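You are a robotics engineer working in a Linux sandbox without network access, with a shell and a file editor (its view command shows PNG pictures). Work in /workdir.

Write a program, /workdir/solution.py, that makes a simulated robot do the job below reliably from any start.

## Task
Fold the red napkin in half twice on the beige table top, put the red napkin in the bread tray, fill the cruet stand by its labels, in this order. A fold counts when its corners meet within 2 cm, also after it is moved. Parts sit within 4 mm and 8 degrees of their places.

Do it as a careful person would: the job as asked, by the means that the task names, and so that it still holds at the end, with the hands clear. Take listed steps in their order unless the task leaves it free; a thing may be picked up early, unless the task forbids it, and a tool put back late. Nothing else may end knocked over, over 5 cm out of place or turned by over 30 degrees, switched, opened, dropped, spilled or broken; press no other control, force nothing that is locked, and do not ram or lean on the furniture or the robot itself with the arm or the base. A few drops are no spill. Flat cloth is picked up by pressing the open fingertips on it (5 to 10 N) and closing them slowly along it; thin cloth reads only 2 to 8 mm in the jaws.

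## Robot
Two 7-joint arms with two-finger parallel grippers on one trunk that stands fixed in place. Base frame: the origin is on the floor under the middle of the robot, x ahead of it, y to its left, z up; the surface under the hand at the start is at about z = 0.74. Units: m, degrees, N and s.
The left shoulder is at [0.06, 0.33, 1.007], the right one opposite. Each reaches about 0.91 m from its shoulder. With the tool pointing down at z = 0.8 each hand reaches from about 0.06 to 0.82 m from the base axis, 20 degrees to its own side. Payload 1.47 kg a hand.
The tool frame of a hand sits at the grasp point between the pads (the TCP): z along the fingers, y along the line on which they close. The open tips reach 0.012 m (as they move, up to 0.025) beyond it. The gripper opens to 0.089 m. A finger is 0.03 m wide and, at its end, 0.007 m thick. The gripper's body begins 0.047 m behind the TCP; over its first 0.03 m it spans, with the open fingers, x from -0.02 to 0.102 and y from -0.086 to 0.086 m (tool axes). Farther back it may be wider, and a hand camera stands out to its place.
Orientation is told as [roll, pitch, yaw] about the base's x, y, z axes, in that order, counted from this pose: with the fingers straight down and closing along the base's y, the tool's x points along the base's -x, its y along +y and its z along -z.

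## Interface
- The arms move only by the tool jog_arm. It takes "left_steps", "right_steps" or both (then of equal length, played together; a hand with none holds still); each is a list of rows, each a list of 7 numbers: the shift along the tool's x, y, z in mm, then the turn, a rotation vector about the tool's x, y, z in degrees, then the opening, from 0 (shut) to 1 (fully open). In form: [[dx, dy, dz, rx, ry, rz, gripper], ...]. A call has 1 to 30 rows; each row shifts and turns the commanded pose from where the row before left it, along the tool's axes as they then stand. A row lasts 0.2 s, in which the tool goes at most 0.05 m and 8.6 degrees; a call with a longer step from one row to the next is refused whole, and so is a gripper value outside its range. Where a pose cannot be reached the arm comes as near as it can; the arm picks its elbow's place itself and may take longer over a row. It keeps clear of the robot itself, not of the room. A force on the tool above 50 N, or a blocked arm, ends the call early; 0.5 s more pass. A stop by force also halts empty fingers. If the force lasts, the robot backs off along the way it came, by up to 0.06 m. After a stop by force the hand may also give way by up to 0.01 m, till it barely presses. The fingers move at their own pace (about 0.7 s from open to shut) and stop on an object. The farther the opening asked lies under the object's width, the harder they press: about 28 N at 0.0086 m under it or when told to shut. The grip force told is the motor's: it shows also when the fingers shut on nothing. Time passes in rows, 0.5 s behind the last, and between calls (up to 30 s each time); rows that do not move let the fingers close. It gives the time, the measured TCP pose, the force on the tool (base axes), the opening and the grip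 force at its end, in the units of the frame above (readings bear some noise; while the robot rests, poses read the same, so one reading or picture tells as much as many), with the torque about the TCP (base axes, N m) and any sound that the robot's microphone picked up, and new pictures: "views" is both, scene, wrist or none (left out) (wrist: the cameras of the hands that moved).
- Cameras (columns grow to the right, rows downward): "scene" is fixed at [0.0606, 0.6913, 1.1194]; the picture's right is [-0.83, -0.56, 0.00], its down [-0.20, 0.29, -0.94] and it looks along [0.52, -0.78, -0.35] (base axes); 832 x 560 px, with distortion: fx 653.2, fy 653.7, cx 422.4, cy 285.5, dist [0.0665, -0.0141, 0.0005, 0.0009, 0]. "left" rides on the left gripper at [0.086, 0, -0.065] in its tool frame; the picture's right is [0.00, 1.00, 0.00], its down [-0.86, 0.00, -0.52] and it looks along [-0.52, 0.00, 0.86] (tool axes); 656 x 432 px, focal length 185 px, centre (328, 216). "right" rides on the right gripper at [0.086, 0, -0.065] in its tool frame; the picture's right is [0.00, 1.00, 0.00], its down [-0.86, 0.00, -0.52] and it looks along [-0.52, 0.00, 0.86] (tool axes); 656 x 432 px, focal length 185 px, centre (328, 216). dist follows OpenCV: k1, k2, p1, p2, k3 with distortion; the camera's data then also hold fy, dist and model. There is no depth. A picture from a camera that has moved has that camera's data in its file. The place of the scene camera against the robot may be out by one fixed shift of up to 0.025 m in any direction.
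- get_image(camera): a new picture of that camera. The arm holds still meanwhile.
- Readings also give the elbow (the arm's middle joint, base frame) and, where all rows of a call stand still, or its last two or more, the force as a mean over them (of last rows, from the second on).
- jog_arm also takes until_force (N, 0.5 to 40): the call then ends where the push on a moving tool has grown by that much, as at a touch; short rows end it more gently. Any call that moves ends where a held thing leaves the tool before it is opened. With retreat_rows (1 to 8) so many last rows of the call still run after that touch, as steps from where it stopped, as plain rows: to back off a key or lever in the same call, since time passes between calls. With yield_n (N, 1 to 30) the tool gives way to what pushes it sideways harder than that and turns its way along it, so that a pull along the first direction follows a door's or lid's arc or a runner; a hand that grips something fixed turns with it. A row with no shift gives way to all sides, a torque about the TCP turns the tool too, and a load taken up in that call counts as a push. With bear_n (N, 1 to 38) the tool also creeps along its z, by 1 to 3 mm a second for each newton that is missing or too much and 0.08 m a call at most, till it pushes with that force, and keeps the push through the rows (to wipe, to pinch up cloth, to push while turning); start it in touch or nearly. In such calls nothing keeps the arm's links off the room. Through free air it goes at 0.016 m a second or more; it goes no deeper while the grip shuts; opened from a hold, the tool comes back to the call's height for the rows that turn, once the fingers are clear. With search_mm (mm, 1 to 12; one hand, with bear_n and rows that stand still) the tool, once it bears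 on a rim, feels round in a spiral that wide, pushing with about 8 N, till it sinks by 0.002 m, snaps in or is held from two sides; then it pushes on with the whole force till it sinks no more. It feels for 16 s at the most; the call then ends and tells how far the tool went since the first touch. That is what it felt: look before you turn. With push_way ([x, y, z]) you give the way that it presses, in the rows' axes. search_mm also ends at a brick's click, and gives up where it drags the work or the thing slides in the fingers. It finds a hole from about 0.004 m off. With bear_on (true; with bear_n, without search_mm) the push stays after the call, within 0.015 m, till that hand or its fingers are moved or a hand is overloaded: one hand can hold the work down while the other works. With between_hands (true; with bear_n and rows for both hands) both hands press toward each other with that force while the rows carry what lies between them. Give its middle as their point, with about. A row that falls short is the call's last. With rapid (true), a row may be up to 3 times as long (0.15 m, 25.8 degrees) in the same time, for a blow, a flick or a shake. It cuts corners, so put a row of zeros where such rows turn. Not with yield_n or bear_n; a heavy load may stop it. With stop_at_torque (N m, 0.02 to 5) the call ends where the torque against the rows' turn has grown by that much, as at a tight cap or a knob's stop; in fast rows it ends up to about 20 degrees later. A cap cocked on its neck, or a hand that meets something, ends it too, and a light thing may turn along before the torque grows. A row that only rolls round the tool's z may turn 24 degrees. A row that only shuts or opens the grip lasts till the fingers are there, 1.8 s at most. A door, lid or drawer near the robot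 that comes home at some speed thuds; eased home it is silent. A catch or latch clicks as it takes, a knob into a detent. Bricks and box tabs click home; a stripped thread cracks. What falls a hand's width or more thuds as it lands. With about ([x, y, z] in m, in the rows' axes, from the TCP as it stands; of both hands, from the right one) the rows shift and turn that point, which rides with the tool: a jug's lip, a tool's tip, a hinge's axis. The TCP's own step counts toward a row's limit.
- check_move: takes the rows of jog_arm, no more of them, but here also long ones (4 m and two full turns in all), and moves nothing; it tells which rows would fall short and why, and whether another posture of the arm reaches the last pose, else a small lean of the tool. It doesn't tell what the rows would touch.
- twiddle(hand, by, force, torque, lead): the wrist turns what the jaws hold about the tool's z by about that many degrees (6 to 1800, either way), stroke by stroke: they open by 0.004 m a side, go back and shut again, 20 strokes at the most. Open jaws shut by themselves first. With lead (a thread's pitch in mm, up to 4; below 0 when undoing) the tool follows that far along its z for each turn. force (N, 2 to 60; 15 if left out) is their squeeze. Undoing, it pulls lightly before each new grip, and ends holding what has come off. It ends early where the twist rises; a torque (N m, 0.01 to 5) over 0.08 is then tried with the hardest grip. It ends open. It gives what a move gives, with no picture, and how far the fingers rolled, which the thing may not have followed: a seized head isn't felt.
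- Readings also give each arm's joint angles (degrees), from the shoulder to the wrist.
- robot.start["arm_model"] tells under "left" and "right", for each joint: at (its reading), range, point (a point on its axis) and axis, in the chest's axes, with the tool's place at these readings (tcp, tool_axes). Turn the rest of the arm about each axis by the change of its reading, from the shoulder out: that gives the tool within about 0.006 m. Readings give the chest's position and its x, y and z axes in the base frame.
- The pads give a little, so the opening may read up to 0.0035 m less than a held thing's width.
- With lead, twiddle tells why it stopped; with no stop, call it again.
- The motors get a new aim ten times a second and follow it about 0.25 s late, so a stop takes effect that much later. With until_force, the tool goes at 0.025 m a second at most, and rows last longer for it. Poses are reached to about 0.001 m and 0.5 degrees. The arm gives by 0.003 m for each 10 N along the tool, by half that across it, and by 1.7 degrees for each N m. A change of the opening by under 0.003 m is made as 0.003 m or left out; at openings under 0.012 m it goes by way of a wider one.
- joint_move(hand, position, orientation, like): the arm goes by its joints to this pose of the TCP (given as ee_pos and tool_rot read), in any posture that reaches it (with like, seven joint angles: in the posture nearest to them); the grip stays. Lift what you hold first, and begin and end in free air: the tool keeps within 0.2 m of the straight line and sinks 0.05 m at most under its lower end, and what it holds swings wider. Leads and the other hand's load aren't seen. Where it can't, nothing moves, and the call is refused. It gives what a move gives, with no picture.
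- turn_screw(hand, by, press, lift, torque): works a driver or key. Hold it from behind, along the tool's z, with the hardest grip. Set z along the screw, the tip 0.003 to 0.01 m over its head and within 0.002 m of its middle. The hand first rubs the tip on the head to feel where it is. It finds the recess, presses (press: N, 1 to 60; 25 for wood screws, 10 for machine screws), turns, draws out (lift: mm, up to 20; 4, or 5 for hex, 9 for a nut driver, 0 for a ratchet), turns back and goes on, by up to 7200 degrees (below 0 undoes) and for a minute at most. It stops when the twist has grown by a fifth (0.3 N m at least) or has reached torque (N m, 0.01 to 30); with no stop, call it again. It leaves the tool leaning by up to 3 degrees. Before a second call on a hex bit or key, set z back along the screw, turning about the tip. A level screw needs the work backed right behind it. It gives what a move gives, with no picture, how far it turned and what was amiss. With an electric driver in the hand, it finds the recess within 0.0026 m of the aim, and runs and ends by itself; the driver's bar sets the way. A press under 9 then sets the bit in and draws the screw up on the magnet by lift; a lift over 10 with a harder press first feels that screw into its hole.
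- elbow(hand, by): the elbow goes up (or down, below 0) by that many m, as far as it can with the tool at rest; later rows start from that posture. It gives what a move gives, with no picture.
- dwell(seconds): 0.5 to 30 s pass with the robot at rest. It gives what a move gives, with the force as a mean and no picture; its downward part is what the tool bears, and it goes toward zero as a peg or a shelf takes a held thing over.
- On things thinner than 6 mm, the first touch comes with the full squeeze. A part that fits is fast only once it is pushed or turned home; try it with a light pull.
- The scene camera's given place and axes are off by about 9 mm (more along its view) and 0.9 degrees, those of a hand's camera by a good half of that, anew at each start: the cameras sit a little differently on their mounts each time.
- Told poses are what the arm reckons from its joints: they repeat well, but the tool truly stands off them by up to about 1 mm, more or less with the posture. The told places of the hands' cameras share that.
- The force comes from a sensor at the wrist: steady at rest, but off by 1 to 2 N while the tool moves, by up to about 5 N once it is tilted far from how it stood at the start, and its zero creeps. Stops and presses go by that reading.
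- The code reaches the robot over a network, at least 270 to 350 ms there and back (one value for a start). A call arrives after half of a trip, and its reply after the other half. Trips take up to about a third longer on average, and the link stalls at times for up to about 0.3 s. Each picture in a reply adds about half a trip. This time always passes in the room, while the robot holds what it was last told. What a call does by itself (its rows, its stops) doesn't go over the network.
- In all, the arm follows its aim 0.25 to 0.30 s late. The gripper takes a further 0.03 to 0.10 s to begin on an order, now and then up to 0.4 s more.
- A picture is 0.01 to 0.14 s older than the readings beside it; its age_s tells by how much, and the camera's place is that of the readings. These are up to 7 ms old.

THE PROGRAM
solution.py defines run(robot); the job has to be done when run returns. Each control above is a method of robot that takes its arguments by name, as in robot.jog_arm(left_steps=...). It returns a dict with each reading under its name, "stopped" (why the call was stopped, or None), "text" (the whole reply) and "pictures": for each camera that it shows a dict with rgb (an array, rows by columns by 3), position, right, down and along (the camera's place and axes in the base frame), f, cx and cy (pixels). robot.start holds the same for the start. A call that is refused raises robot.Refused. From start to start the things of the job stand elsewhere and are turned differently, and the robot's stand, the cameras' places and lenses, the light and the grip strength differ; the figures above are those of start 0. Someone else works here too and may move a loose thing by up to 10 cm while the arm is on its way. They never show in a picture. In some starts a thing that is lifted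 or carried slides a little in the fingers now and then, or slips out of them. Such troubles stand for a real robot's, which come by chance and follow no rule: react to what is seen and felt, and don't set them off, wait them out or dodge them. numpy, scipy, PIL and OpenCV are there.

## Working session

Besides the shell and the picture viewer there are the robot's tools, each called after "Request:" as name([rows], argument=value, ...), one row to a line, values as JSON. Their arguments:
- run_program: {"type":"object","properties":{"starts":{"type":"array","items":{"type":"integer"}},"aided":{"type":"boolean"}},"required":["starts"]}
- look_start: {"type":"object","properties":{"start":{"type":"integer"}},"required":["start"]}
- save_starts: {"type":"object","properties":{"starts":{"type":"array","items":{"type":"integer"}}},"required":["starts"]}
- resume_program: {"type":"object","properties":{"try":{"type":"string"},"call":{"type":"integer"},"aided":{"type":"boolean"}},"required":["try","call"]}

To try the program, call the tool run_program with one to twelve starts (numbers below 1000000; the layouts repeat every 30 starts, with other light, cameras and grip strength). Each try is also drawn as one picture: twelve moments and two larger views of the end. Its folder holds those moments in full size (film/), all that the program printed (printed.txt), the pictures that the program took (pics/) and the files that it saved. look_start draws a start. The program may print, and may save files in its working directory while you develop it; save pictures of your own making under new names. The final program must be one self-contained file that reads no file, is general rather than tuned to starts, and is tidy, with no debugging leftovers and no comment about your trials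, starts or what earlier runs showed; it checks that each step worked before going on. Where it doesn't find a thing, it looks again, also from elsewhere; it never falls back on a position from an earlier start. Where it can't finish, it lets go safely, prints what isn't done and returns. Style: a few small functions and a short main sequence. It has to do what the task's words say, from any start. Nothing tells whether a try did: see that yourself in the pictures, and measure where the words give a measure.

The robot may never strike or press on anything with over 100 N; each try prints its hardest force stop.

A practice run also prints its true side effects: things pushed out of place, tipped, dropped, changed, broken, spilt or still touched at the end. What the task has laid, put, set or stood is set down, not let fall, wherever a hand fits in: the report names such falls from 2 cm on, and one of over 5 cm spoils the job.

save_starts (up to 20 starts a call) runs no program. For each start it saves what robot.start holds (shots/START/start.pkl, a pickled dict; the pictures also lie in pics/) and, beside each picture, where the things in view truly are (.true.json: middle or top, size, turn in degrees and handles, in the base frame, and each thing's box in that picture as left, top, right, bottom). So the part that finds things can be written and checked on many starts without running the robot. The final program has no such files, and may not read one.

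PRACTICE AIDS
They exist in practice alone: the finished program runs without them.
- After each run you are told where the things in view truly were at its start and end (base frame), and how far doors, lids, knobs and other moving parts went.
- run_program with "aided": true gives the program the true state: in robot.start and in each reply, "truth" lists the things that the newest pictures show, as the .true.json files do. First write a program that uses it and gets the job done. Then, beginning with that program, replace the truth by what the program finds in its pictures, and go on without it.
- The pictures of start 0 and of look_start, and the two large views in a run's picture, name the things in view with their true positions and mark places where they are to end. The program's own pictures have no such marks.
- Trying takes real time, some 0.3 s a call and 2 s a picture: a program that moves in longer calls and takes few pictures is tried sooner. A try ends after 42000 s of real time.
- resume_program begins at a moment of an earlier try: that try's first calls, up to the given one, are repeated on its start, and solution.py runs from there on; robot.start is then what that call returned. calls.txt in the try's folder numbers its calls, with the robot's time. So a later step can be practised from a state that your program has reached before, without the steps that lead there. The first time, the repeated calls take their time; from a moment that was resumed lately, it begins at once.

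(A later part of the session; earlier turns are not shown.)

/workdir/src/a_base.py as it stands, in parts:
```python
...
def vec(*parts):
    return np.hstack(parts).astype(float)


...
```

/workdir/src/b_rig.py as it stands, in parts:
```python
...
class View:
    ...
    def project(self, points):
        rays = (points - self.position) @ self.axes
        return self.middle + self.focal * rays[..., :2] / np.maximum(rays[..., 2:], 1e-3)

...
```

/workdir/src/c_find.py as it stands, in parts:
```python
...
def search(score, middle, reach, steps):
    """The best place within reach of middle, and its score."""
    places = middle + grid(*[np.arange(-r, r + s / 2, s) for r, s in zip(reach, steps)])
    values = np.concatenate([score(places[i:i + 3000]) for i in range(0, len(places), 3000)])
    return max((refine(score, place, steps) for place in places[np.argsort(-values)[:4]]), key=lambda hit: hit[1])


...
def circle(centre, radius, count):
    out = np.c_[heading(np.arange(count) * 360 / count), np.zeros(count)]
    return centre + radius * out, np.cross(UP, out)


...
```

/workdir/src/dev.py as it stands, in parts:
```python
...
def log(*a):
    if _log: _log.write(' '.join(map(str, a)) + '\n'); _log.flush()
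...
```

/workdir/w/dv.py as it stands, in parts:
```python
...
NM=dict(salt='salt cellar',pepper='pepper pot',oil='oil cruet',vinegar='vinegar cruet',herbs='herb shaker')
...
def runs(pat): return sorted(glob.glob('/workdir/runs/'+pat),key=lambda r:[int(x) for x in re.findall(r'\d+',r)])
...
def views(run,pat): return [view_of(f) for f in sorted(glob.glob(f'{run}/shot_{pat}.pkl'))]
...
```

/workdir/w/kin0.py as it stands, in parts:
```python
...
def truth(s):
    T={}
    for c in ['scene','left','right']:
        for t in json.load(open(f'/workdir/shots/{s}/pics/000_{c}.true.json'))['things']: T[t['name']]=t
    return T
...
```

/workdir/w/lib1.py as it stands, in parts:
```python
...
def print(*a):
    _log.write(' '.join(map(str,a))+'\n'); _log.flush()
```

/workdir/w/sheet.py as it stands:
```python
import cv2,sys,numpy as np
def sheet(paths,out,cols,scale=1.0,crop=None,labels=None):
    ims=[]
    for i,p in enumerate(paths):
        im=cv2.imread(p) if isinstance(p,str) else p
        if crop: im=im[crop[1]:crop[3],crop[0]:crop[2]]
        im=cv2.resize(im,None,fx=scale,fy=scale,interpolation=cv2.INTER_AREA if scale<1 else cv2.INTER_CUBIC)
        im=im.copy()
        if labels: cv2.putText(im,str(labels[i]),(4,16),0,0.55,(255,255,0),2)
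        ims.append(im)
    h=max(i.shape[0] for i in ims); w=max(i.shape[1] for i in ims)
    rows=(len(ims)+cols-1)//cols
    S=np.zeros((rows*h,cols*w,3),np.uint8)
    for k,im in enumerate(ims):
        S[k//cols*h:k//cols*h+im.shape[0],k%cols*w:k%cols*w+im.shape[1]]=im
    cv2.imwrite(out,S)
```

Request:
run_program(starts=[600,605,609,612,613,614,617,619,621,624,625,628], aided=true)

```text
start 600: the program ran to its end; ended at 317 s after 147 calls; force stops 0; side effects: none; picture: runs/029_start600/film.png
truly, at the start (base frame, m): red napkin middle [0.484, 0.128, 0.76], its own corners [[0.366, 0.164, 0.757], [0.454, 0.118, 0.741], [0.6, 0.097, 0.741], [0.422, 0.185, 0.765]], 20% lying open; beige table top top [0.66, -0.05, 0.74], turned -90.0 degrees; set basket top [0.433, -0.25, 0.744], turned -89.0 degrees; salt cellar middle [0.845, -0.327, 0.771], turned -75.0 degrees; pepper pot middle [0.484, -0.07, 0.771], turned -162.0 degrees; oil cruet middle [0.678, -0.252, 0.787], turned 99.0 degrees; vinegar cruet middle [0.734, -0.206, 0.787], turned 173.0 degrees; herb shaker middle [0.726, 0.165, 0.771], turned -127.0 degrees; bread tray middle [0.433, -0.25, 0.757], turned -89.0 degrees
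truly, at the end (base frame, m): red napkin middle [0.484, 0.128, 0.76], its own corners [[0.366, 0.164, 0.757], [0.454, 0.118, 0.741], [0.6, 0.097, 0.741], [0.422, 0.185, 0.765]], 20% lying open; beige table top top [0.66, -0.05, 0.74], turned -90.0 degrees; set basket top [0.433, -0.25, 0.744], turned -89.0 degrees; salt cellar middle [0.716, 0.072, 0.776], turned -73.0 degrees; pepper pot middle [0.718, 0.021, 0.776], turned -174.0 degrees; oil cruet middle [0.719, -0.028, 0.792], turned 147.0 degrees; vinegar cruet middle [0.718, -0.078, 0.792], turned -116.0 degrees; herb shaker middle [0.717, -0.13, 0.776], turned -134.0 degrees; measuring jug middle [-0.05, 0.626, 0.955], turned 90.0 degrees
truly, parts that move: dough mixer speed dial turns from 0 (shut) to 120 (open) degrees: 0 at the start, 0 to 0 on the way, 0 at the end; dough mixer guard turns from 0 (shut) to 80 (open) degrees: 0 at the start, 0 to 0 on the way, 0 at the end

start 605: the program ran to its end; ended at 332 s after 161 calls; force stops 0; side effects: none; picture: runs/029_start605/film.png
truly, at the start (base frame, m): red napkin middle [0.54, 0.045, 0.756], its own corners [[0.464, 0.149, 0.741], [0.516, 0.055, 0.741], [0.602, -0.012, 0.741], [0.682, 0.09, 0.741]], 29% lying open; beige table top top [0.71, -0.05, 0.74], turned -90.0 degrees; set basket top [0.521, -0.199, 0.744], turned -87.0 degrees; salt cellar middle [0.645, -0.359, 0.771], turned 109.0 degrees; pepper pot middle [0.685, -0.263, 0.771], turned 114.0 degrees; oil cruet middle [0.757, -0.271, 0.787], turned 80.0 degrees; vinegar cruet middle [0.722, -0.188, 0.787], turned 12.0 degrees; herb shaker middle [0.666, -0.044, 0.771], turned 174.0 degrees; bread tray middle [0.521, -0.199, 0.757], turned -87.0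 degrees; drinks fridge door middle [0.48, -0.737, 0.956], turned to 0.0 degrees (shut 0.0, open 112.0)
truly, at the end (base frame, m): red napkin middle [0.54, 0.045, 0.756], its own corners [[0.464, 0.149, 0.741], [0.516, 0.055, 0.741], [0.602, -0.012, 0.741], [0.682, 0.09, 0.741]], 29% lying open; beige table top top [0.71, -0.05, 0.74], turned -90.0 degrees; set basket top [0.521, -0.199, 0.744], turned -87.0 degrees; salt cellar middle [0.771, 0.081, 0.776], turned -158.0 degrees; pepper pot middle [0.771, 0.031, 0.776], turned 150.0 degrees; oil cruet middle [0.771, -0.019, 0.792], turned 129.0 degrees; vinegar cruet middle [0.77, -0.07, 0.792], turned 34.0 degrees; herb shaker middle [0.772, -0.12, 0.776], turned 173.0 degrees; measuring jug middle [0.0, 0.626, 0.955], turned 90.0 degrees
truly, parts that move: drinks fridge door turns from 0 (shut) to 112 (open) degrees: 0 at the start, 0 to 0 on the way, 0 at the end; dough mixer speed dial turns from 0 (shut) to 120 (open) degrees: 0 at the start, 0 to 0 on the way, 0 at the end; dough mixer guard turns from 0 (shut) to 80 (open) degrees: 0 at the start, 0 to 0 on the way, 0 at the end

start 609: the program ran to its end; ended at 481 s after 210 calls; force stops 0; side effects: none; picture: runs/029_start609/film.png
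truly, at the start (base frame, m): red napkin middle [0.481, 0.068, 0.76], its own corners [[0.401, 0.16, 0.753], [0.453, 0.075, 0.741], [0.574, -0.003, 0.743], [0.442, 0.101, 0.789]], 21% lying open; beige table top top [0.66, 0.0, 0.74], turned -90.0 degrees; set basket top [0.436, -0.203, 0.744], turned -87.0 degrees; salt cellar middle [0.684, -0.165, 0.771], turned 43.0 degrees; pepper pot middle [0.742, -0.275, 0.771], turned 165.0 degrees; oil cruet middle [0.642, -0.258, 0.787], turned 5.0 degrees; vinegar cruet middle [0.538, -0.034, 0.787], turned 97.0 degrees; herb shaker middle [0.62, 0.191, 0.771], turned -53.0 degrees; bread tray middle [0.436, -0.203, 0.757], turned -87.0 degrees; cruet stand middle [0.712, 0.03, 0.752], turned -90.0 degrees
truly, at the end (base frame, m): red napkin middle [0.481, 0.068, 0.76], its own corners [[0.401, 0.16, 0.753], [0.453, 0.075, 0.741], [0.574, -0.003, 0.743], [0.442, 0.101, 0.789]], 21% lying open; beige table top top [0.66, 0.0, 0.74], turned -90.0 degrees; set basket top [0.436, -0.203, 0.744], turned -87.0 degrees; salt cellar middle [0.725, 0.136, 0.776], turned 49.0 degrees; pepper pot middle [0.724, 0.084, 0.776], turned -176.0 degrees; oil cruet middle [0.724, 0.034, 0.792], turned 92.0 degrees; vinegar cruet middle [0.538, -0.034, 0.787], turned 97.0 degrees; herb shaker middle [0.723, -0.064, 0.776], turned -41.0 degrees
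truly, parts that move: dough mixer speed dial turns from 0 (shut) to 120 (open) degrees: 0 at the start, 0 to 0 on the way, 0 at the end; dough mixer guard turns from 0 (shut) to 80 (open) degrees: 0 at the start, 0 to 0 on the way, 0 at the end

start 612: the program ran to its end; ended at 366 s after 160 calls; force stops 0; side effects: none; picture: runs/029_start612/film.png
truly, at the start (base frame, m): red napkin middle [0.596, 0.12, 0.759], its own corners [[0.526, 0.22, 0.742], [0.575, 0.131, 0.741], [0.663, 0.012, 0.776], [0.552, 0.167, 0.786]], 22% lying open; beige table top top [0.71, -0.05, 0.74], turned -90.0 degrees; set basket top [0.51, -0.272, 0.744], turned -91.0 degrees; salt cellar middle [0.684, -0.088, 0.771], turned 104.0 degrees; pepper pot middle [0.678, 0.017, 0.771], turned -102.0 degrees; oil cruet middle [0.737, -0.222, 0.787], turned 126.0 degrees; vinegar cruet middle [0.674, -0.197, 0.787], turned -124.0 degrees; herb shaker middle [0.764, 0.171, 0.771], turned 54.0 degrees; drinks fridge door middle [0.48, -0.737, 0.956], turned to 0.0 degrees (shut 0.0, open 112.0); drink can middle [0.67, -0.648, 0.852], turned -92.0 degrees; drink can middle [0.668, -0.56, 0.852], turned -91.0 degrees; drink can middle [0.669, -0.739, 0.852], turned -90.0 degrees
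truly, at the end (base frame, m): red napkin middle [0.596, 0.12, 0.758], its own corners [[0.526, 0.22, 0.742], [0.575, 0.131, 0.741], [0.686, 0.017, 0.741], [0.552, 0.167, 0.786]], 23% lying open; beige table top top [0.71, -0.05, 0.74], turned -90.0 degrees; set basket top [0.51, -0.272, 0.744], turned -91.0 degrees; salt cellar middle [0.781, 0.086, 0.776], turned 107.0 degrees; pepper pot middle [0.775, 0.035, 0.776], turned -150.0 degrees; oil cruet middle [0.766, -0.013, 0.792], turned -143.0 degrees; vinegar cruet middle [0.762, -0.063, 0.792], turned -116.0 degrees; herb shaker middle [0.757, -0.114, 0.776], turned 43.0 degrees; measuring jug middle [0.0, 0.626, 0.955], turned 90.0 degrees
truly, parts that move: drinks fridge door turns from 0 (shut) to 112 (open) degrees: 0 at the start, 0 to 0 on the way, 0 at the end; dough mixer speed dial turns from 0 (shut) to 120 (open) degrees: 0 at the start, 0 to 0 on the way, 0 at the end; dough mixer guard turns from 0 (shut) to 80 (open) degrees: 0 at the start, 0 to 0 on the way, 0 at the end

start 613: the program ran to its end; ended at 823 s after 407 calls; force stops 0; side effects: none; picture: runs/029_start613/film.png
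truly, at the start (base frame, m): red napkin middle [0.446, 0.169, 0.759], its own corners [[0.352, 0.255, 0.749], [0.43, 0.173, 0.741], [0.53, 0.142, 0.741], [0.408, 0.207, 0.782]], 22% lying open; beige table top top [0.56, 0.0, 0.74], turned -90.0 degrees; set basket top [0.417, -0.212, 0.744], turned -89.0 degrees; salt cellar middle [0.507, -0.036, 0.771], turned 113.0 degrees; pepper pot middle [0.663, -0.13, 0.771], turned -96.0 degrees; oil cruet middle [0.604, -0.282, 0.787], turned -145.0 degrees; vinegar cruet middle [0.602, -0.163, 0.787], turned -114.0 degrees; herb shaker middle [0.531, 0.279, 0.771], turned 79.0 degrees; bread tray middle [0.417, -0.212, 0.757], turned -89.0 degrees; cruet stand middle [0.612, 0.03, 0.752], turned -90.0 degrees; cruet set leaflet middle [0.807, -0.042, 0.873], turned -90.0 degrees
truly, at the end (base frame, m): red napkin middle [0.446, 0.169, 0.759], its own corners [[0.352, 0.255, 0.749], [0.43, 0.173, 0.741], [0.53, 0.142, 0.741], [0.408, 0.207, 0.782]], 22% lying open; beige table top top [0.56, 0.0, 0.74], turned -90.0 degrees; set basket top [0.417, -0.212, 0.744], turned -89.0 degrees; salt cellar middle [0.619, 0.131, 0.776], turned 117.0 degrees; pepper pot middle [0.615, 0.08, 0.776], turned -33.0 degrees; oil cruet middle [0.619, 0.029, 0.792], turned -169.0 degrees; vinegar cruet middle [0.617, -0.019, 0.792], turned -118.0 degrees; herb shaker middle [0.616, -0.07, 0.776], turned 80.0 degrees
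truly, parts that move: dough mixer speed dial turns from 0 (shut) to 120 (open) degrees: 0 at the start, 0 to 0 on the way, 0 at the end; dough mixer guard turns from 0 (shut) to 80 (open) degrees: 0 at the start, 0 to 0 on the way, 0 at the end

start 614: the program ran to its end; ended at 306 s after 145 calls; force stops 0; side effects: none; picture: runs/029_start614/film.png
truly, at the start (base frame, m): red napkin middle [0.393, 0.077, 0.758], its own corners [[0.304, 0.144, 0.751], [0.37, 0.093, 0.741], [0.492, 0.019, 0.741], [0.353, 0.138, 0.785]], 24% lying open; beige table top top [0.56, 0.0, 0.74], turned -90.0 degrees; set basket top [0.377, -0.209, 0.744], turned -96.0 degrees; salt cellar middle [0.659, -0.314, 0.771], turned 83.0 degrees; pepper pot middle [0.497, -0.04, 0.771], turned 136.0 degrees; oil cruet middle [0.579, -0.142, 0.787], turned 70.0 degrees; vinegar cruet middle [0.653, -0.18, 0.787], turned 63.0 degrees; herb shaker middle [0.575, 0.253, 0.771], turned -165.0 degrees; bread tray middle [0.377, -0.209, 0.757], turned -96.0 degrees; cruet stand middle [0.612, 0.03, 0.752], turned -90.0 degrees
truly, at the end (base frame, m): red napkin middle [0.393, 0.077, 0.758], its own corners [[0.304, 0.144, 0.751], [0.37, 0.093, 0.741], [0.492, 0.019, 0.741], [0.353, 0.138, 0.785]], 24% lying open; beige table top top [0.56, 0.0, 0.74], turned -90.0 degrees; set basket top [0.377, -0.209, 0.744], turned -96.0 degrees; salt cellar middle [0.623, 0.136, 0.776], turned 105.0 degrees; pepper pot middle [0.622, 0.087, 0.776], turned 122.0 degrees; oil cruet middle [0.622, 0.036, 0.792], turned 53.0 degrees; vinegar cruet middle [0.619, -0.013, 0.792], turned 63.0 degrees; herb shaker middle [0.618, -0.064, 0.776], turned -162.0 degrees
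truly, parts that move: dough mixer speed dial turns from 0 (shut) to 120 (open) degrees: 0 at the start, 0 to 0 on the way, 0 at the end; dough mixer guard turns from 0 (shut) to 80 (open) degrees: 0 at the start, 0 to 0 on the way, 0 at the end

start 617: the program ran to its end; ended at 378 s after 183 calls; force stops 0; side effects: none; picture: runs/029_start617/film.png
truly, at the start (base frame, m): red napkin middle [0.545, 0.186, 0.76], its own corners [[0.465, 0.278, 0.76], [0.532, 0.191, 0.741], [0.619, 0.13, 0.741], [0.526, 0.248, 0.773]], 19% lying open; beige table top top [0.71, 0.05, 0.74], turned -90.0 degrees; set basket top [0.486, -0.132, 0.744], turned -92.0 degrees; salt cellar middle [0.678, 0.048, 0.771], turned -162.0 degrees; pepper pot middle [0.684, -0.012, 0.771], turned 153.0 degrees; oil cruet middle [0.662, -0.261, 0.787], turned -123.0 degrees; vinegar cruet middle [0.712, -0.108, 0.787], turned 172.0 degrees; herb shaker middle [0.699, 0.255, 0.771], turned -66.0 degrees; bread tray middle [0.486, -0.132, 0.757], turned -92.0 degrees; cruet stand middle [0.762, 0.08, 0.752], turned -90.0 degrees
truly, at the end (base frame, m): red napkin middle [0.545, 0.186, 0.76], its own corners [[0.465, 0.278, 0.76], [0.532, 0.191, 0.741], [0.619, 0.13, 0.741], [0.526, 0.248, 0.773]], 19% lying open; beige table top top [0.71, 0.05, 0.74], turned -90.0 degrees; set basket top [0.486, -0.132, 0.744], turned -92.0 degrees; salt cellar middle [0.77, 0.178, 0.776], turned -161.0 degrees; pepper pot middle [0.768, 0.128, 0.776], turned 75.0 degrees; oil cruet middle [0.768, 0.078, 0.792], turned -126.0 degrees; vinegar cruet middle [0.77, 0.03, 0.792], turned 180.0 degrees; herb shaker middle [0.77, -0.022, 0.776], turned -71.0 degrees
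truly, parts that move: dough mixer speed dial turns from 0 (shut) to 120 (open) degrees: 0 at the start, 0 to 0 on the way, 0 at the end; dough mixer guard turns from 0 (shut) to 80 (open) degrees: 0 at the start, 0 to 0 on the way, 0 at the end; drinks fridge door turns from 0 (shut) to 112 (open) degrees: 0 at the start, 0 to 0 on the way, 0 at the end

start 619: the program ran to its end; ended at 310 s after 136 calls; force stops 0; side effects: none; picture: runs/029_start619/film.png
truly, at the start (base frame, m): red napkin middle [0.511, 0.116, 0.758], its own corners [[0.42, 0.214, 0.748], [0.493, 0.136, 0.741], [0.626, 0.076, 0.741], [0.464, 0.164, 0.783]], 23% lying open; beige table top top [0.61, -0.05, 0.74], turned -90.0 degrees; set basket top [0.39, -0.221, 0.744], turned -79.0 degrees; salt cellar middle [0.583, -0.351, 0.771], turned 50.0 degrees; pepper pot middle [0.57, -0.226, 0.771], turned 49.0 degrees; oil cruet middle [0.64, -0.311, 0.787], turned 97.0 degrees; vinegar cruet middle [0.652, -0.246, 0.787], turned 121.0 degrees; herb shaker middle [0.739, 0.066, 0.771], turned 113.0 degrees; bread tray middle [0.39, -0.221, 0.757], turned -79.0 degrees; cruet stand middle [0.662, -0.02, 0.752], turned -90.0 degrees
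truly, at the end (base frame, m): red napkin middle [0.511, 0.116, 0.758], its own corners [[0.42, 0.214, 0.748], [0.493, 0.136, 0.741], [0.626, 0.076, 0.741], [0.464, 0.164, 0.783]], 23% lying open; beige table top top [0.61, -0.05, 0.74], turned -90.0 degrees; set basket top [0.39, -0.221, 0.744], turned -79.0 degrees; salt cellar middle [0.671, 0.081, 0.776], turned 95.0 degrees; pepper pot middle [0.669, 0.03, 0.776], turned 49.0 degrees; oil cruet middle [0.672, -0.019, 0.792], turned 107.0 degrees; vinegar cruet middle [0.672, -0.071, 0.792], turned 121.0 degrees; herb shaker middle [0.739, 0.066, 0.771], turned 113.0 degrees
truly, parts that move: drinks fridge door turns from 0 (shut) to 112 (open) degrees: 0 at the start, 0 to 0 on the way, 0 at the end; dough mixer speed dial turns from 0 (shut) to 120 (open) degrees: 0 at the start, 0 to 0 on the way, 0 at the end

start 621: the program ran to its end; ended at 243 s after 123 calls; force stops 0; side effects: none; picture: runs/029_start621/film.png
truly, at the start (base frame, m): red napkin middle [0.516, 0.185, 0.759], its own corners [[0.434, 0.283, 0.741], [0.489, 0.196, 0.741], [0.603, 0.142, 0.741], [0.475, 0.231, 0.786]], 23% lying open; beige table top top [0.66, 0.0, 0.74], turned -90.0 degrees; set basket top [0.434, -0.164, 0.744], turned -85.0 degrees; salt cellar middle [0.797, -0.276, 0.771], turned 67.0 degrees; pepper pot middle [0.739, -0.213, 0.771], turned 110.0 degrees; oil cruet middle [0.647, -0.229, 0.787], turned -160.0 degrees; vinegar cruet middle [0.648, -0.155, 0.787], turned -85.0 degrees; herb shaker middle [0.605, -0.002, 0.771], turned 86.0 degrees; bread tray middle [0.434, -0.164, 0.757], turned -85.0 degrees; cruet stand middle [0.712, 0.03, 0.752], turned -90.0 degrees
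truly, at the end (base frame, m): red napkin middle [0.516, 0.185, 0.759], its own corners [[0.434, 0.283, 0.741], [0.489, 0.196, 0.741], [0.603, 0.142, 0.741], [0.475, 0.231, 0.786]], 23% lying open; beige table top top [0.66, 0.0, 0.74], turned -90.0 degrees; set basket top [0.434, -0.164, 0.744], turned -85.0 degrees; salt cellar middle [0.721, 0.131, 0.776], turned 60.0 degrees; pepper pot middle [0.72, 0.081, 0.776], turned 118.0 degrees; oil cruet middle [0.647, -0.229, 0.787], turned -160.0 degrees; vinegar cruet middle [0.72, -0.02, 0.792], turned -17.0 degrees; herb shaker middle [0.721, -0.069, 0.776], turned 92.0 degrees
truly, parts that move: dough mixer speed dial turns from 0 (shut) to 120 (open) degrees: 0 at the start, 0 to 0 on the way, 0 at the end

start 624: the program ran to its end; ended at 1160 s after 589 calls; force stops 0; side effects: none; picture: runs/029_start624/film.png
truly, at the start (base frame, m): red napkin middle [0.553, 0.084, 0.76], its own corners [[0.467, 0.176, 0.746], [0.53, 0.098, 0.741], [0.651, 0.014, 0.741], [0.54, 0.163, 0.75]], 21% lying open; beige table top top [0.71, -0.05, 0.74], turned -90.0 degrees; set basket top [0.478, -0.256, 0.744], turned -92.0 degrees; salt cellar middle [0.672, -0.12, 0.771], turned -113.0 degrees; pepper pot middle [0.672, -0.031, 0.771], turned -156.0 degrees; oil cruet middle [0.684, -0.339, 0.787], turned -132.0 degrees; vinegar cruet middle [0.671, -0.246, 0.787], turned -100.0 degrees; herb shaker middle [0.732, 0.172, 0.771], turned 10.0 degrees; drinks fridge door middle [0.48, -0.737, 0.956], turned to 0.0 degrees (shut 0.0, open 112.0); drink can middle [0.67, -0.648, 0.852], turned -92.0 degrees; drink can middle [0.668, -0.56, 0.852], turned -91.0 degrees; drink can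 middle [0.669, -0.739, 0.852], turned -90.0 degrees
truly, at the end (base frame, m): red napkin middle [0.553, 0.084, 0.76], its own corners [[0.467, 0.176, 0.746], [0.53, 0.098, 0.741], [0.651, 0.014, 0.741], [0.54, 0.163, 0.75]], 21% lying open; beige table top top [0.71, -0.05, 0.74], turned -90.0 degrees; set basket top [0.478, -0.256, 0.744], turned -92.0 degrees; salt cellar middle [0.672, -0.12, 0.771], turned -113.0 degrees; pepper pot middle [0.736, -0.204, 0.771], turned -157.0 degrees; oil cruet middle [0.684, -0.339, 0.787], turned -132.0 degrees; vinegar cruet middle [0.671, -0.246, 0.787], turned -100.0 degrees; herb shaker middle [0.778, 0.174, 0.771], turned 12.0 degrees; measuring jug middle [0.0, 0.626, 0.955], turned 90.0 degrees
truly, parts that move: drinks fridge door turns from 0 (shut) to 112 (open) degrees: 0 at the start, 0 to 0 on the way, 0 at the end; dough mixer speed dial turns from 0 (shut) to 120 (open) degrees: 0 at the start, 0 to 0 on the way, 0 at the end; dough mixer guard turns from 0 (shut) to 80 (open) degrees: 0 at the start, 0 to 0 on the way, 0 at the end

start 625: the program ran to its end; ended at 591 s after 232 calls; force stops 0; side effects: none; picture: runs/029_start625/film.png
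truly, at the start (base frame, m): red napkin middle [0.428, 0.098, 0.758], its own corners [[0.347, 0.203, 0.744], [0.393, 0.099, 0.741], [0.498, 0.08, 0.741], [0.436, 0.111, 0.759]], 22% lying open; beige table top top [0.61, -0.05, 0.74], turned -90.0 degrees; set basket top [0.383, -0.233, 0.744], turned -93.0 degrees; salt cellar middle [0.633, -0.181, 0.771], turned -101.0 degrees; pepper pot middle [0.576, 0.03, 0.771], turned 157.0 degrees; oil cruet middle [0.697, -0.251, 0.787], turned -13.0 degrees; vinegar cruet middle [0.547, -0.098, 0.787], turned 140.0 degrees; herb shaker middle [0.73, -0.097, 0.771], turned -24.0 degrees; bread tray middle [0.383, -0.233, 0.757], turned -93.0 degrees; cruet stand middle [0.662, -0.02, 0.752], turned -90.0 degrees
truly, at the end (base frame, m): red napkin middle [0.428, 0.098, 0.758], its own corners [[0.347, 0.203, 0.744], [0.393, 0.099, 0.741], [0.498, 0.08, 0.741], [0.436, 0.111, 0.759]], 22% lying open; beige table top top [0.61, -0.05, 0.74], turned -90.0 degrees; set basket top [0.383, -0.233, 0.744], turned -93.0 degrees; salt cellar middle [0.679, 0.088, 0.776], turned -98.0 degrees; pepper pot middle [0.676, 0.038, 0.776], turned 166.0 degrees; oil cruet middle [0.675, -0.014, 0.792], turned 1.0 degrees; vinegar cruet middle [0.672, -0.062, 0.792], turned 128.0 degrees; herb shaker middle [0.73, -0.097, 0.771], turned -24.0 degrees
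truly, parts that move: dough mixer speed dial turns from 0 (shut) to 120 (open) degrees: 0 at the start, 0 to 0 on the way, 0 at the end; dough mixer guard turns from 0 (shut) to 80 (open) degrees: 0 at the start, 0 to 0 on the way, 0 at the end

start 628: the program ran to its end; ended at 1371 s after 513 calls; force stops 0; side effects: none; picture: runs/029_start628/film.png
truly, at the start (base frame, m): red napkin middle [0.478, 0.119, 0.76], its own corners [[0.36, 0.158, 0.75], [0.442, 0.102, 0.741], [0.621, 0.075, 0.741], [0.411, 0.175, 0.772]], 21% lying open; beige table top top [0.61, -0.05, 0.74], turned -90.0 degrees; set basket top [0.449, -0.275, 0.744], turned -90.0 degrees; salt cellar middle [0.621, -0.274, 0.771], turned -63.0 degrees; pepper pot middle [0.567, -0.112, 0.771], turned 33.0 degrees; oil cruet middle [0.682, -0.29, 0.787], turned 16.0 degrees; vinegar cruet middle [0.7, -0.194, 0.787], turned 178.0 degrees; herb shaker middle [0.691, 0.227, 0.771], turned 157.0 degrees; bread tray middle [0.449, -0.275, 0.757], turned -90.0 degrees; cruet stand middle [0.662, -0.02, 0.752], turned -90.0 degrees
truly, at the end (base frame, m): red napkin middle [0.478, 0.119, 0.76], its own corners [[0.36, 0.158, 0.75], [0.442, 0.102, 0.741], [0.621, 0.075, 0.741], [0.411, 0.175, 0.772]], 21% lying open; beige table top top [0.61, -0.05, 0.74], turned -90.0 degrees; set basket top [0.449, -0.275, 0.744], turned -90.0 degrees; salt cellar middle [0.666, 0.082, 0.776], turned -21.0 degrees; pepper pot middle [0.626, -0.367, 0.771], turned 9.0 degrees; oil cruet middle [0.682, -0.29, 0.787], turned 16.0 degrees; vinegar cruet middle [0.7, -0.194, 0.787], turned 178.0 degrees; herb shaker middle [0.691, 0.227, 0.771], turned 157.0 degrees
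truly, parts that move: drinks fridge door turns from 0 (shut) to 112 (open) degrees: 0 at the start, 0 to 0 on the way, 0 at the end
```

```bash
cd /workdir; cat > w/s2.py <<'E'
import sys,re,glob
N=int(sys.argv[2]) if len(sys.argv)>2 else 1500
for run in sorted(glob.glob('/workdir/runs/'+sys.argv[1]),key=lambda r:[int(x) for x in re.findall(r'\d+',r)]):
    out=[];cr=[]
    for l in open(run+'/log.txt'):
        p=l.split(); e=re.search(r'err \[(.*?)\]',l); e='('+','.join('%.0f'%float(x) for x in e.group(1).split())+')' if e else ''
        if l.startswith('TABLE'): out.append('T'+l.split(']')[1].split()[0])
        elif l.startswith('  cruet'): cr.append(p[1][0]+p[-1][1:])
        elif l.startswith('SCENE'): out.append('\n  S['+' '.join(cr)+']'+l.split(']')[1].split()[0]); cr=[]
        elif l.startswith('  cmp'): out.append(' '.join(x for x in p[1:] if 'MISS' in x or (':' in x and int(x.split(':')[1])>7) or "'" in x))
        elif l.startswith('MOVE'): out.append(f'|{p[1][:3]}{p[2][0].upper()}{p[3]}'+('' if 'None' in l else 'p'))
        elif l.startswith('  stand'): out.append('st'+l.split(']')[1].split()[0][1:]+e)
        elif l.startswith('  low'): out.append('lo'+p[1][1:]+e)
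        elif l.startswith('  down'): out.append('dz%.0f'%(1000*float(p[2])))
        elif l.startswith('  SEARCH'): out.append('SEARCH%.0f'%(1000*float(p[2])))
        elif l.startswith('  END'): out.append('' if p[1]=='True' else 'FAIL')
        elif 'STOP' in l and 'as much as was asked' not in l: out.append('STOP:'+l.split('STOP')[1][10:60].strip())
        elif l.startswith(('SHORT','REFUSED','Failed','solution.Failed','  PUT','FILLED','ROOM','cpu','FALL','UPR')) or 'Error' in l or 'Failed:' in l: out.append(l.strip()[:60])
    print(run.split('/')[-1],' '.join(x for x in out if x)[:N])
E
python3 w/s2.py '029*' 900
```

```text
029_start600 T0.81 
  S[h.59 p.5 v.49 o.46 s.38]0.67 |pepR0p lo.69(1,2) dz-0 ROOM t 55.4 
  S[p.57 h.56 v.5 o.48 s.35]0.66 |pepL15 st.71(-1,-2) lo.51(-2,-0) dz18 STOP:n row 3 (left hand): it sank and bears again, or i SEARCH-0 |herL28 st.71(-0,-2) lo.58(-1,-1) dz5 |oilR15 st.65(-0,1) lo.8(1,1) dz-0 |vinR15 st.66(-0,1) lo.84(1,1) dz1 |salR40p lo.7(0,1) dz-0 |salL15 st.65(-0,-3) lo.72(-3,-1) dz16 SEARCH-0 
  S[o.56 v.36 s.36 h.25 p.23]0.54 pepper:MISSING herbs:MISSING 
  S[s.38 o.35 h.32 v.3 p.28]0.55 FILLED t 301.9 cpu 38.19366818
029_start605 T0.81 
  S[p.48 o.44 v.43 h.4 s.39]0.63 |herL15p lo.36(-0,1) FAIL 
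  S[p.47 v.43 o.42 h.4 s.38]0.64 |herL15p lo.43(-0,1) FAIL 
  S[p.47 v.44 s.42 o.42 h.41]0.63 |herL15p lo.52(-1,1) dz-0 ROOM t 126.3 
  S[h.53 p.46 o.42 v.42 s.41]0.64 |salR28 st.7(-0,1) lo.81(1,1) dz-0 |pepR40 st.7(-0,1) lo.91(0,-0) dz-0 |herL40 st.7(-2,2) lo.84(-1,2) dz-0 |oilR40 st.69(-1,0) lo.89(0,1) dz-0 |vinR28 st.68(-2,0) lo.93(0,-0) dz0 
  S[o.49 v.44 s.39 p.26 h.25]0.51 FILLED t 318.3 cpu 34.680468922
029_start609 T0.81 
  S[h.38 v.31 s.29 p.25 o.19]0.55 salt:9 pepper:MISSING oil:MISSING 
  S[h.37 p.29 s.28 o.23 v.23]0.53 oil:MISSING vinegar:MISSING |herL0p lo.79(-1,-0) dz-0 ROOM t 73.4 
  S[h.38 v.29 s.28 o.19 p.19]0.55 pepper:MISSING oil:MISSING 
  S[h.43 s.27 p.26 o.25 v.23]0.53 vinegar:MISSING |salL28 st.68(-0,1) lo.71(-3,0) dz1 |pepR40 st.71(1,-2) lo.89(-0,-0) STOP:n row 30 (right hand): the arm was blocked; the co PUT BACK STOP:n row 3 (right hand): the arm was blocked; the com STOP:n row 2 (right hand): the arm was blocked; the com dz3 FAIL 
  S[h.42 v.29 p.27 o.26 s.25]0.53 |pepR40 st.71(1,-3) lo.88(0,-1) STOP:n row 28 (right hand): the arm was blocked; the co PUT BACK STOP:n row 2 (right hand): the arm was blocked; the com dz4 FAIL 
  S[p.42 h.39 v.29 s.24 o.22]0.54 salt:MISSING oil:MISSING 
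  S[p.41 h.41 o.25 v.23 s.21]0.52 salt:MISSING vinegar:MISSING |pepR28 st.7(0,-2) lo.92(0,-2) dz-0
029_start612 T0.79 
  S[h.55 p.55 v.5 s.46 o.46]0.67 |salR0p lo.62(-0,2) dz1 |herL15p lo.86(1,-1) dz-0 |pepL15p lo.89(1,-1) dz0 ROOM t 107.9 
  S[h.58 v.54 o.44 s.31 p.28]0.67 |salR28 st.69(0,2) lo.78(-0,3) dz16 SEARCH-1 |pepL40 st.7(-0,0) lo.8(0,-1) dz1 |herL40 st.71(0,-1) lo.83(0,-1) dz-0 |oilR28 st.64(-0,2) lo.96(0,2) dz16 SEARCH0 |vinR28 st.65(0,3) lo.92(-1,2) dz0 
  S[s.49 v.4 o.34 h.28 p.12]0.55 pepper:MISSING 
  S[s.46 v.44 h.34 o.3 p.18]0.56 pepper:MISSING <run_path>.Failed: out of sight or reach: pepper cpu 32.397806253
029_start613 T0.89 
  S[p.49 s.45 v.44 o.36 h.15]0.62 herbs:MISSING 
  S[v.48 p.46 s.44 o.34 h.23]0.61 herbs:MISSING |salL0p lo.89(1,-2) dz0 ROOM t 69.2 
  S[v.44 p.43 o.35 s.32 h.14]0.62 herbs:MISSING 
  S[v.47 p.42 s.41 o.34 h.22]0.62 herbs:MISSING |salL0 st.71(1,1) lo.6(1,-1) dz0 |pepR15 st.69(2,3) lo.82(2,1) dz16 SEARCH0 |oilL28 st.7(1,0) lo.97(-0,-1) dz0 |vinR0 st.7(2,3) lo.43(-0,-2) FAIL 
  S[v.43 o.33 s.23 h.15 p.13]0.55 salt:MISSING pepper:MISSING herbs:MISSING 
  S[v.48 o.36 s.3 p.24 h.23]0.55 pepper:MISSING herbs:MISSING |vinR0 st.68(1,3) lo.41(1,-2) FAIL 
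  S[v.41 o.37 s.2 h.15 p.13]0.54 salt:MISSING pepper:MISSING herbs:MISSING 
  S[v.47 o.35 s.33 p.28 h.23]0.55 herbs:MISSING |vinR0 st.68(2,3) lo.43(1,-2) FAIL 
  S[v.44 o.43 s.32 p.25 h.15]0.55 pepper:MISSING herbs:MISSING 
  S[v.47 s.35 o.33 p.31 h.23]0.55 herbs:MISSING |vinR0 st.68(2,2) lo.38(-0,-2) FAIL 
  S[o.45 v.39 s.31 p.19 h.15]0.
029_start614 T0.9 
  S[p.55 o.46 v.4 s.38 h.34]0.72 |herL0p lo.8(1,0) dz-1 |pepL15p lo.71(2,-1) dz1 ROOM t 81.0 
  S[o.49 p.48 v.4 h.37 s.36]0.73 |salR28 st.73(0,0) lo.84(0,-0) dz-0 |pepL15 st.72(-0,2) lo.66(0,-0) dz0 |herL0 st.7(1,2) lo.81(2,1) dz0 |oilL0 st.72(1,2) lo.76(1,-0) dz-0 |vinR0 st.68(0,0) lo.86(-0,-1) dz17 SEARCH0 
  S[o.48 s.46 v.37 h.32 p.2]0.58 pepper:MISSING 
  S[s.43 h.37 o.33 v.28 p.25]0.59 pepper:MISSING <run_path>.Failed: out of sight or reach: pepper cpu 32.519759405
029_start617 T0.8 
  S[v.5 h.48 s.48 p.45 o.36]0.61 |herL15p lo.82(-2,0) dz-1 |pepR0p lo.64(1,0) dz1 |salR15p lo.75(-0,-1) dz1 ROOM t 109.8 
  S[h.55 v.52 s.51 p.46 o.33]0.61 |salR15p lo.74(-1,-1) dz-1 |salL15 st.72(-3,1) lo.65(-2,1) dz-0 |pepL40 st.69(-2,1) lo.78(-2,1) dz0 |herL28 st.7(-3,1) lo.89(-2,0) dz0 |oilL40 st.7(-3,1) lo.93(-2,2) dz1 |vinR0p lo.83(0,-0) dz1 |vinR40 st.65(-1,0) lo.9(1,-1) dz-0 
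  S[o.43 v.4 s.35 h.28 p.18]0.48 pepper:MISSING 
  S[s.36 h.34 v.3 o.27 p.19]0.5 pepper:MISSING <run_path>.Failed: out of sight or reach: pepper cpu 33.145767469
029_start619 T0.81 
  S[v.63 p.61 o.42 s.35 h.17]0.63 herbs:MISSING 
  S[v.64 p.6 o.49 s.39 h.13]0.62 herbs:MISSING ROOM t 44.1 
  S[v.64 p.6 o.42 s.35 h.17]0.62 herbs:MISSING 
  S[v.67 p.6 o.5 s.39 h.14]0.61 herbs:MISSING |salL40 st.67(-2,1) lo.71(-2,1) dz-0 |pepR0p lo.77(-0,-1) dz0 |pepL0 st.67(-2,2) lo.82(0,1) dz0 |oilR15p lo.89(0,1) dz-0 |oilR0 st.64(0,1) lo.87(-0,0) dz0 |vinR15p lo.8(0,1) dz-0 |vinR0 st.66(0,0) lo.88(-0,0) dz0 <run_path>.Failed: out of sight or reach: herbs cpu 79.340676228
029_start621 T0.84 
  S[p.46 v.43 s.41 h.34 o.16]0.54 oil:MISSING 
  S[p.53 s.52 v.45 h.36 o.26]0.53 |herL0p lo.7(-0,0) dz-0 ROOM t 67.4 
  S[p.47 v.42 h.39 s.38 o.17]0.54 oil:MISSING 
  S[p.54 s.49 v.43 h.36 o.22]0.53 oil:MISSING |pepR28 st.66(-0,1) lo.78(-0,1) dz-1 |herR15 st.61(-0,1) lo.81(0,0) dz-0 |vinR15 st.63(-1,1) lo.91(1,1) dz0 |salR15p lo.77(1,0) dz1 |salL15 st.64(0,1) lo.72(-1,-1) dz-0 <run_path>.Failed: out of sight or reach: oil cpu 41.488190788
029_start624 T0.77 
  S[p.48 s.42 h.42 v.41 o.17]0.65 oil:MISSING 
  S[p.48 h.46 s.4 v.35 o.25]0.62 |pepR0p lo.91(-1,-0) dz-0 |herL15p lo.53(-2,3) dz-0 ROOM t 101.9 
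  S[h.47 p.46 s.41 v.4 o.16]0.63 oil:MISSING 
  S[h.52 p.44 s.39 v.36 o.26]0.62 |salL15 st.7(-1,4) lo.37(-1,3) FAIL 
  S[h.46 s.44 p.44 v.37 o.14]0.63 oil:MISSING 
  S[h.52 p.42 s.41 v.37 o.25]0.61 oil:MISSING |salL15 st.7(-1,3) lo.4(-1,4) FAIL 
  S[h.5 p.44 s.43 v.41 o.15]0.65 oil:MISSING 
  S[h.55 p.43 s.41 v.36 o.25]0.63 oil:MISSING |salL15 st.72(-1,3) lo.35(-1,4) FAIL 
  S[h.48 p.44 s.41 v.39 o.17]0.64 oil:MISSING 
  S[h.52 p.43 s.38 v.35 o.26]0.63 |salL15 st.72(-1,3) lo.37(-1,3) FAIL 
  S[h.46 p.46 s.43 v.38 o.15]0.65 oil:MISSING 
  S[h.52 p.49 s.41 v.37 o.23]0.63 oil:MISSING |salL15 st.71(-2,4) lo.34(-0,3) FAIL 
  S[h.48 p.44 s.44 v.4 o.17]0.64 oil:MISSING 
  S[h.52 p.47 s.42 v.38 o.26]0.63 |salL15 st.72(-1,3) lo.35(-1,4) FAIL 
  S
029_start625 T0.84 
  S[o.71 p.63 v.55 s.5 h.25]0.71 herbs:MISSING 
  S[o.64 p.59 v.58 s.51 h.19]0.7 herbs:MISSING |vinR0p lo.93(1,2) dz-0 |pepL0p lo.73(2,-0) dz-0 ROOM t 116.7 
  S[o.72 p.64 s.54 v.52 h.26]0.71 |salR15 st.68(-0,4) lo.86(-0,2) dz17 STOP:n row 3 (right hand): it sank and bears again, or SEARCH-0 |pepL0p lo.81(2,0) dz-0 |vinL28 st.75(0,0) lo.73(0,0) dz18 SEARCH-0 |pepR15 st.67(-0,3) lo.78(-1,3) dz17 STOP:n row 3 (right hand): it sank and bears again, or SEARCH-0 |oilR15p lo.91(1,2) dz0 |oilL0p lo.35(6,-4) FAIL 
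  S[o.53 s.53 v.4 p.25 h.18]0.66 herbs:MISSING 
  S[s.46 o.45 p.29 v.27 h.14]0.65 herbs:MISSING |oilL0p lo.34(8,-4) FAIL 
  S[o.54 s.53 v.39 p.26 h.17]0.65 herbs:MISSING 
  S[o.45 s.41 p.27 v.27 h.14]0.63 herbs:MISSING |oilL0p lo.36(8,-4) FAIL 
  S[o.55 s.53 v.38 p.26 h.18]0.65 herbs:MISSING 
  S[o.46 s.41 p.29 v.25 h.14]0.64 vinegar:MISSING herbs:MISSING |oilL0p lo.64(2,0) dz0 
029_start628 T0.85 
  S[o.72 p.55 h.54 s.5 v.28]0.63 |pepR28p lo.83(-1,-1) dz-0 ROOM t 62.9 
  S[o.68 h.65 s.52 p.37 v.27]0.64 |salR40 st.7(-1,1) lo.84(-0,1) dz17 SEARCH-0 |pepR28p lo.0(-9,-12) FAIL 
  S[o.71 h.53 p.44 v.28 s.2]0.61 salt:MISSING 
  S[o.6 h.59 p.44 v.23 s.18]0.6 salt:MISSING vinegar:MISSING |pepR28 st.69(-1,1) lo.0(-9,-12) FAIL 
  S[o.73 h.54 p.4 v.28 s.2]0.62 salt:MISSING 
  S[h.6 o.59 p.41 s.2 v.19]0.6 salt:MISSING vinegar:MISSING |pepR28 st.68(-1,2) lo.0(-9,-12) FAIL 
  S[o.68 h.65 p.44 s.28 v.27]0.62 |pepR28p lo.0(-9,-12) FAIL 
  S[o.72 h.53 p.45 v.25 s.24]0.62 salt:MISSING vinegar:MISSING 
  S[o.59 h.59 p.44 s.29 v.2]0.6 vinegar:MISSING |pepR28p lo.0(-9,-12) FAIL 
  S[o.73 h.53 p.41 v.26 s.25]0.61 |pepR28p lo.0(-9,-12) FAIL 
  S[o.72 h.53 p.46 v.28 s.21]0.62 salt:MISSING 
  S[h.59 o.59 p.46 s.23 v.21]0.6 salt:MISSING vinegar:MISSING |pepR28 st.69(-1,2) lo.0(-9,-12) FAIL 
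  S[o.77
```

```bash
cd /workdir; cat > w/q3.py <<'E'
# crops of a cruet in the views of one survey: run:name[:index]
exec(open('w/dv.py').read())
import sys
def surveys(run):
    tags=[]
    for f in sorted(glob.glob(run+'/shot_*survey*.pkl')):
        t=f.split('_')[-1][:-4]
        if t not in tags: tags.append(t)
    return tags
if __name__=='__main__':
  rows=[]
  for a in sys.argv[1:]:
    r,n,k=a.split(':'); run=runs(r)[0] if '_' in r else runs('*start'+r)[-1]; V=views(run,'*_'+surveys(run)[int(k)]); t=V[-1].truth[NM[n]]; c=vec(t['centre']); top=[];bot=[]
    for v in (V+[None]*10)[:10]:
        im=np.zeros((190,190,3),np.uint8); g=im.copy()
        if v:
            p=v.project(c); M=np.float32([[2.7,0,95-2.7*p[0]],[0,2.7,95-2.7*p[1]]]); im=cv2.warpAffine(v.rgb[...,::-1].astype(np.uint8),M,(190,190),flags=cv2.INTER_CUBIC)
            g=cv2.warpAffine(cv2.cvtColor((v.grey*255*(.5+.5*v.clear)).astype(np.uint8),cv2.COLOR_GRAY2BGR),M,(190,190))
            q=v.project(vec(c[:2],t['foot_top_z'][1]-.004)); cv2.circle(g,tuple((M@vec(q,1)).astype(int)),2,(0,0,255),-1)
        top.append(im); bot.append(g)
    rows+=[np.hstack(top),np.hstack(bot)[30:160]]
  cv2.imwrite('w/a.jpg',np.vstack(rows))
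E
python3 w/q3.py 609:oil:0 613:herbs:0 619:herbs:0 624:oil:0 612:pepper:-1
```

```text
(no output)
```

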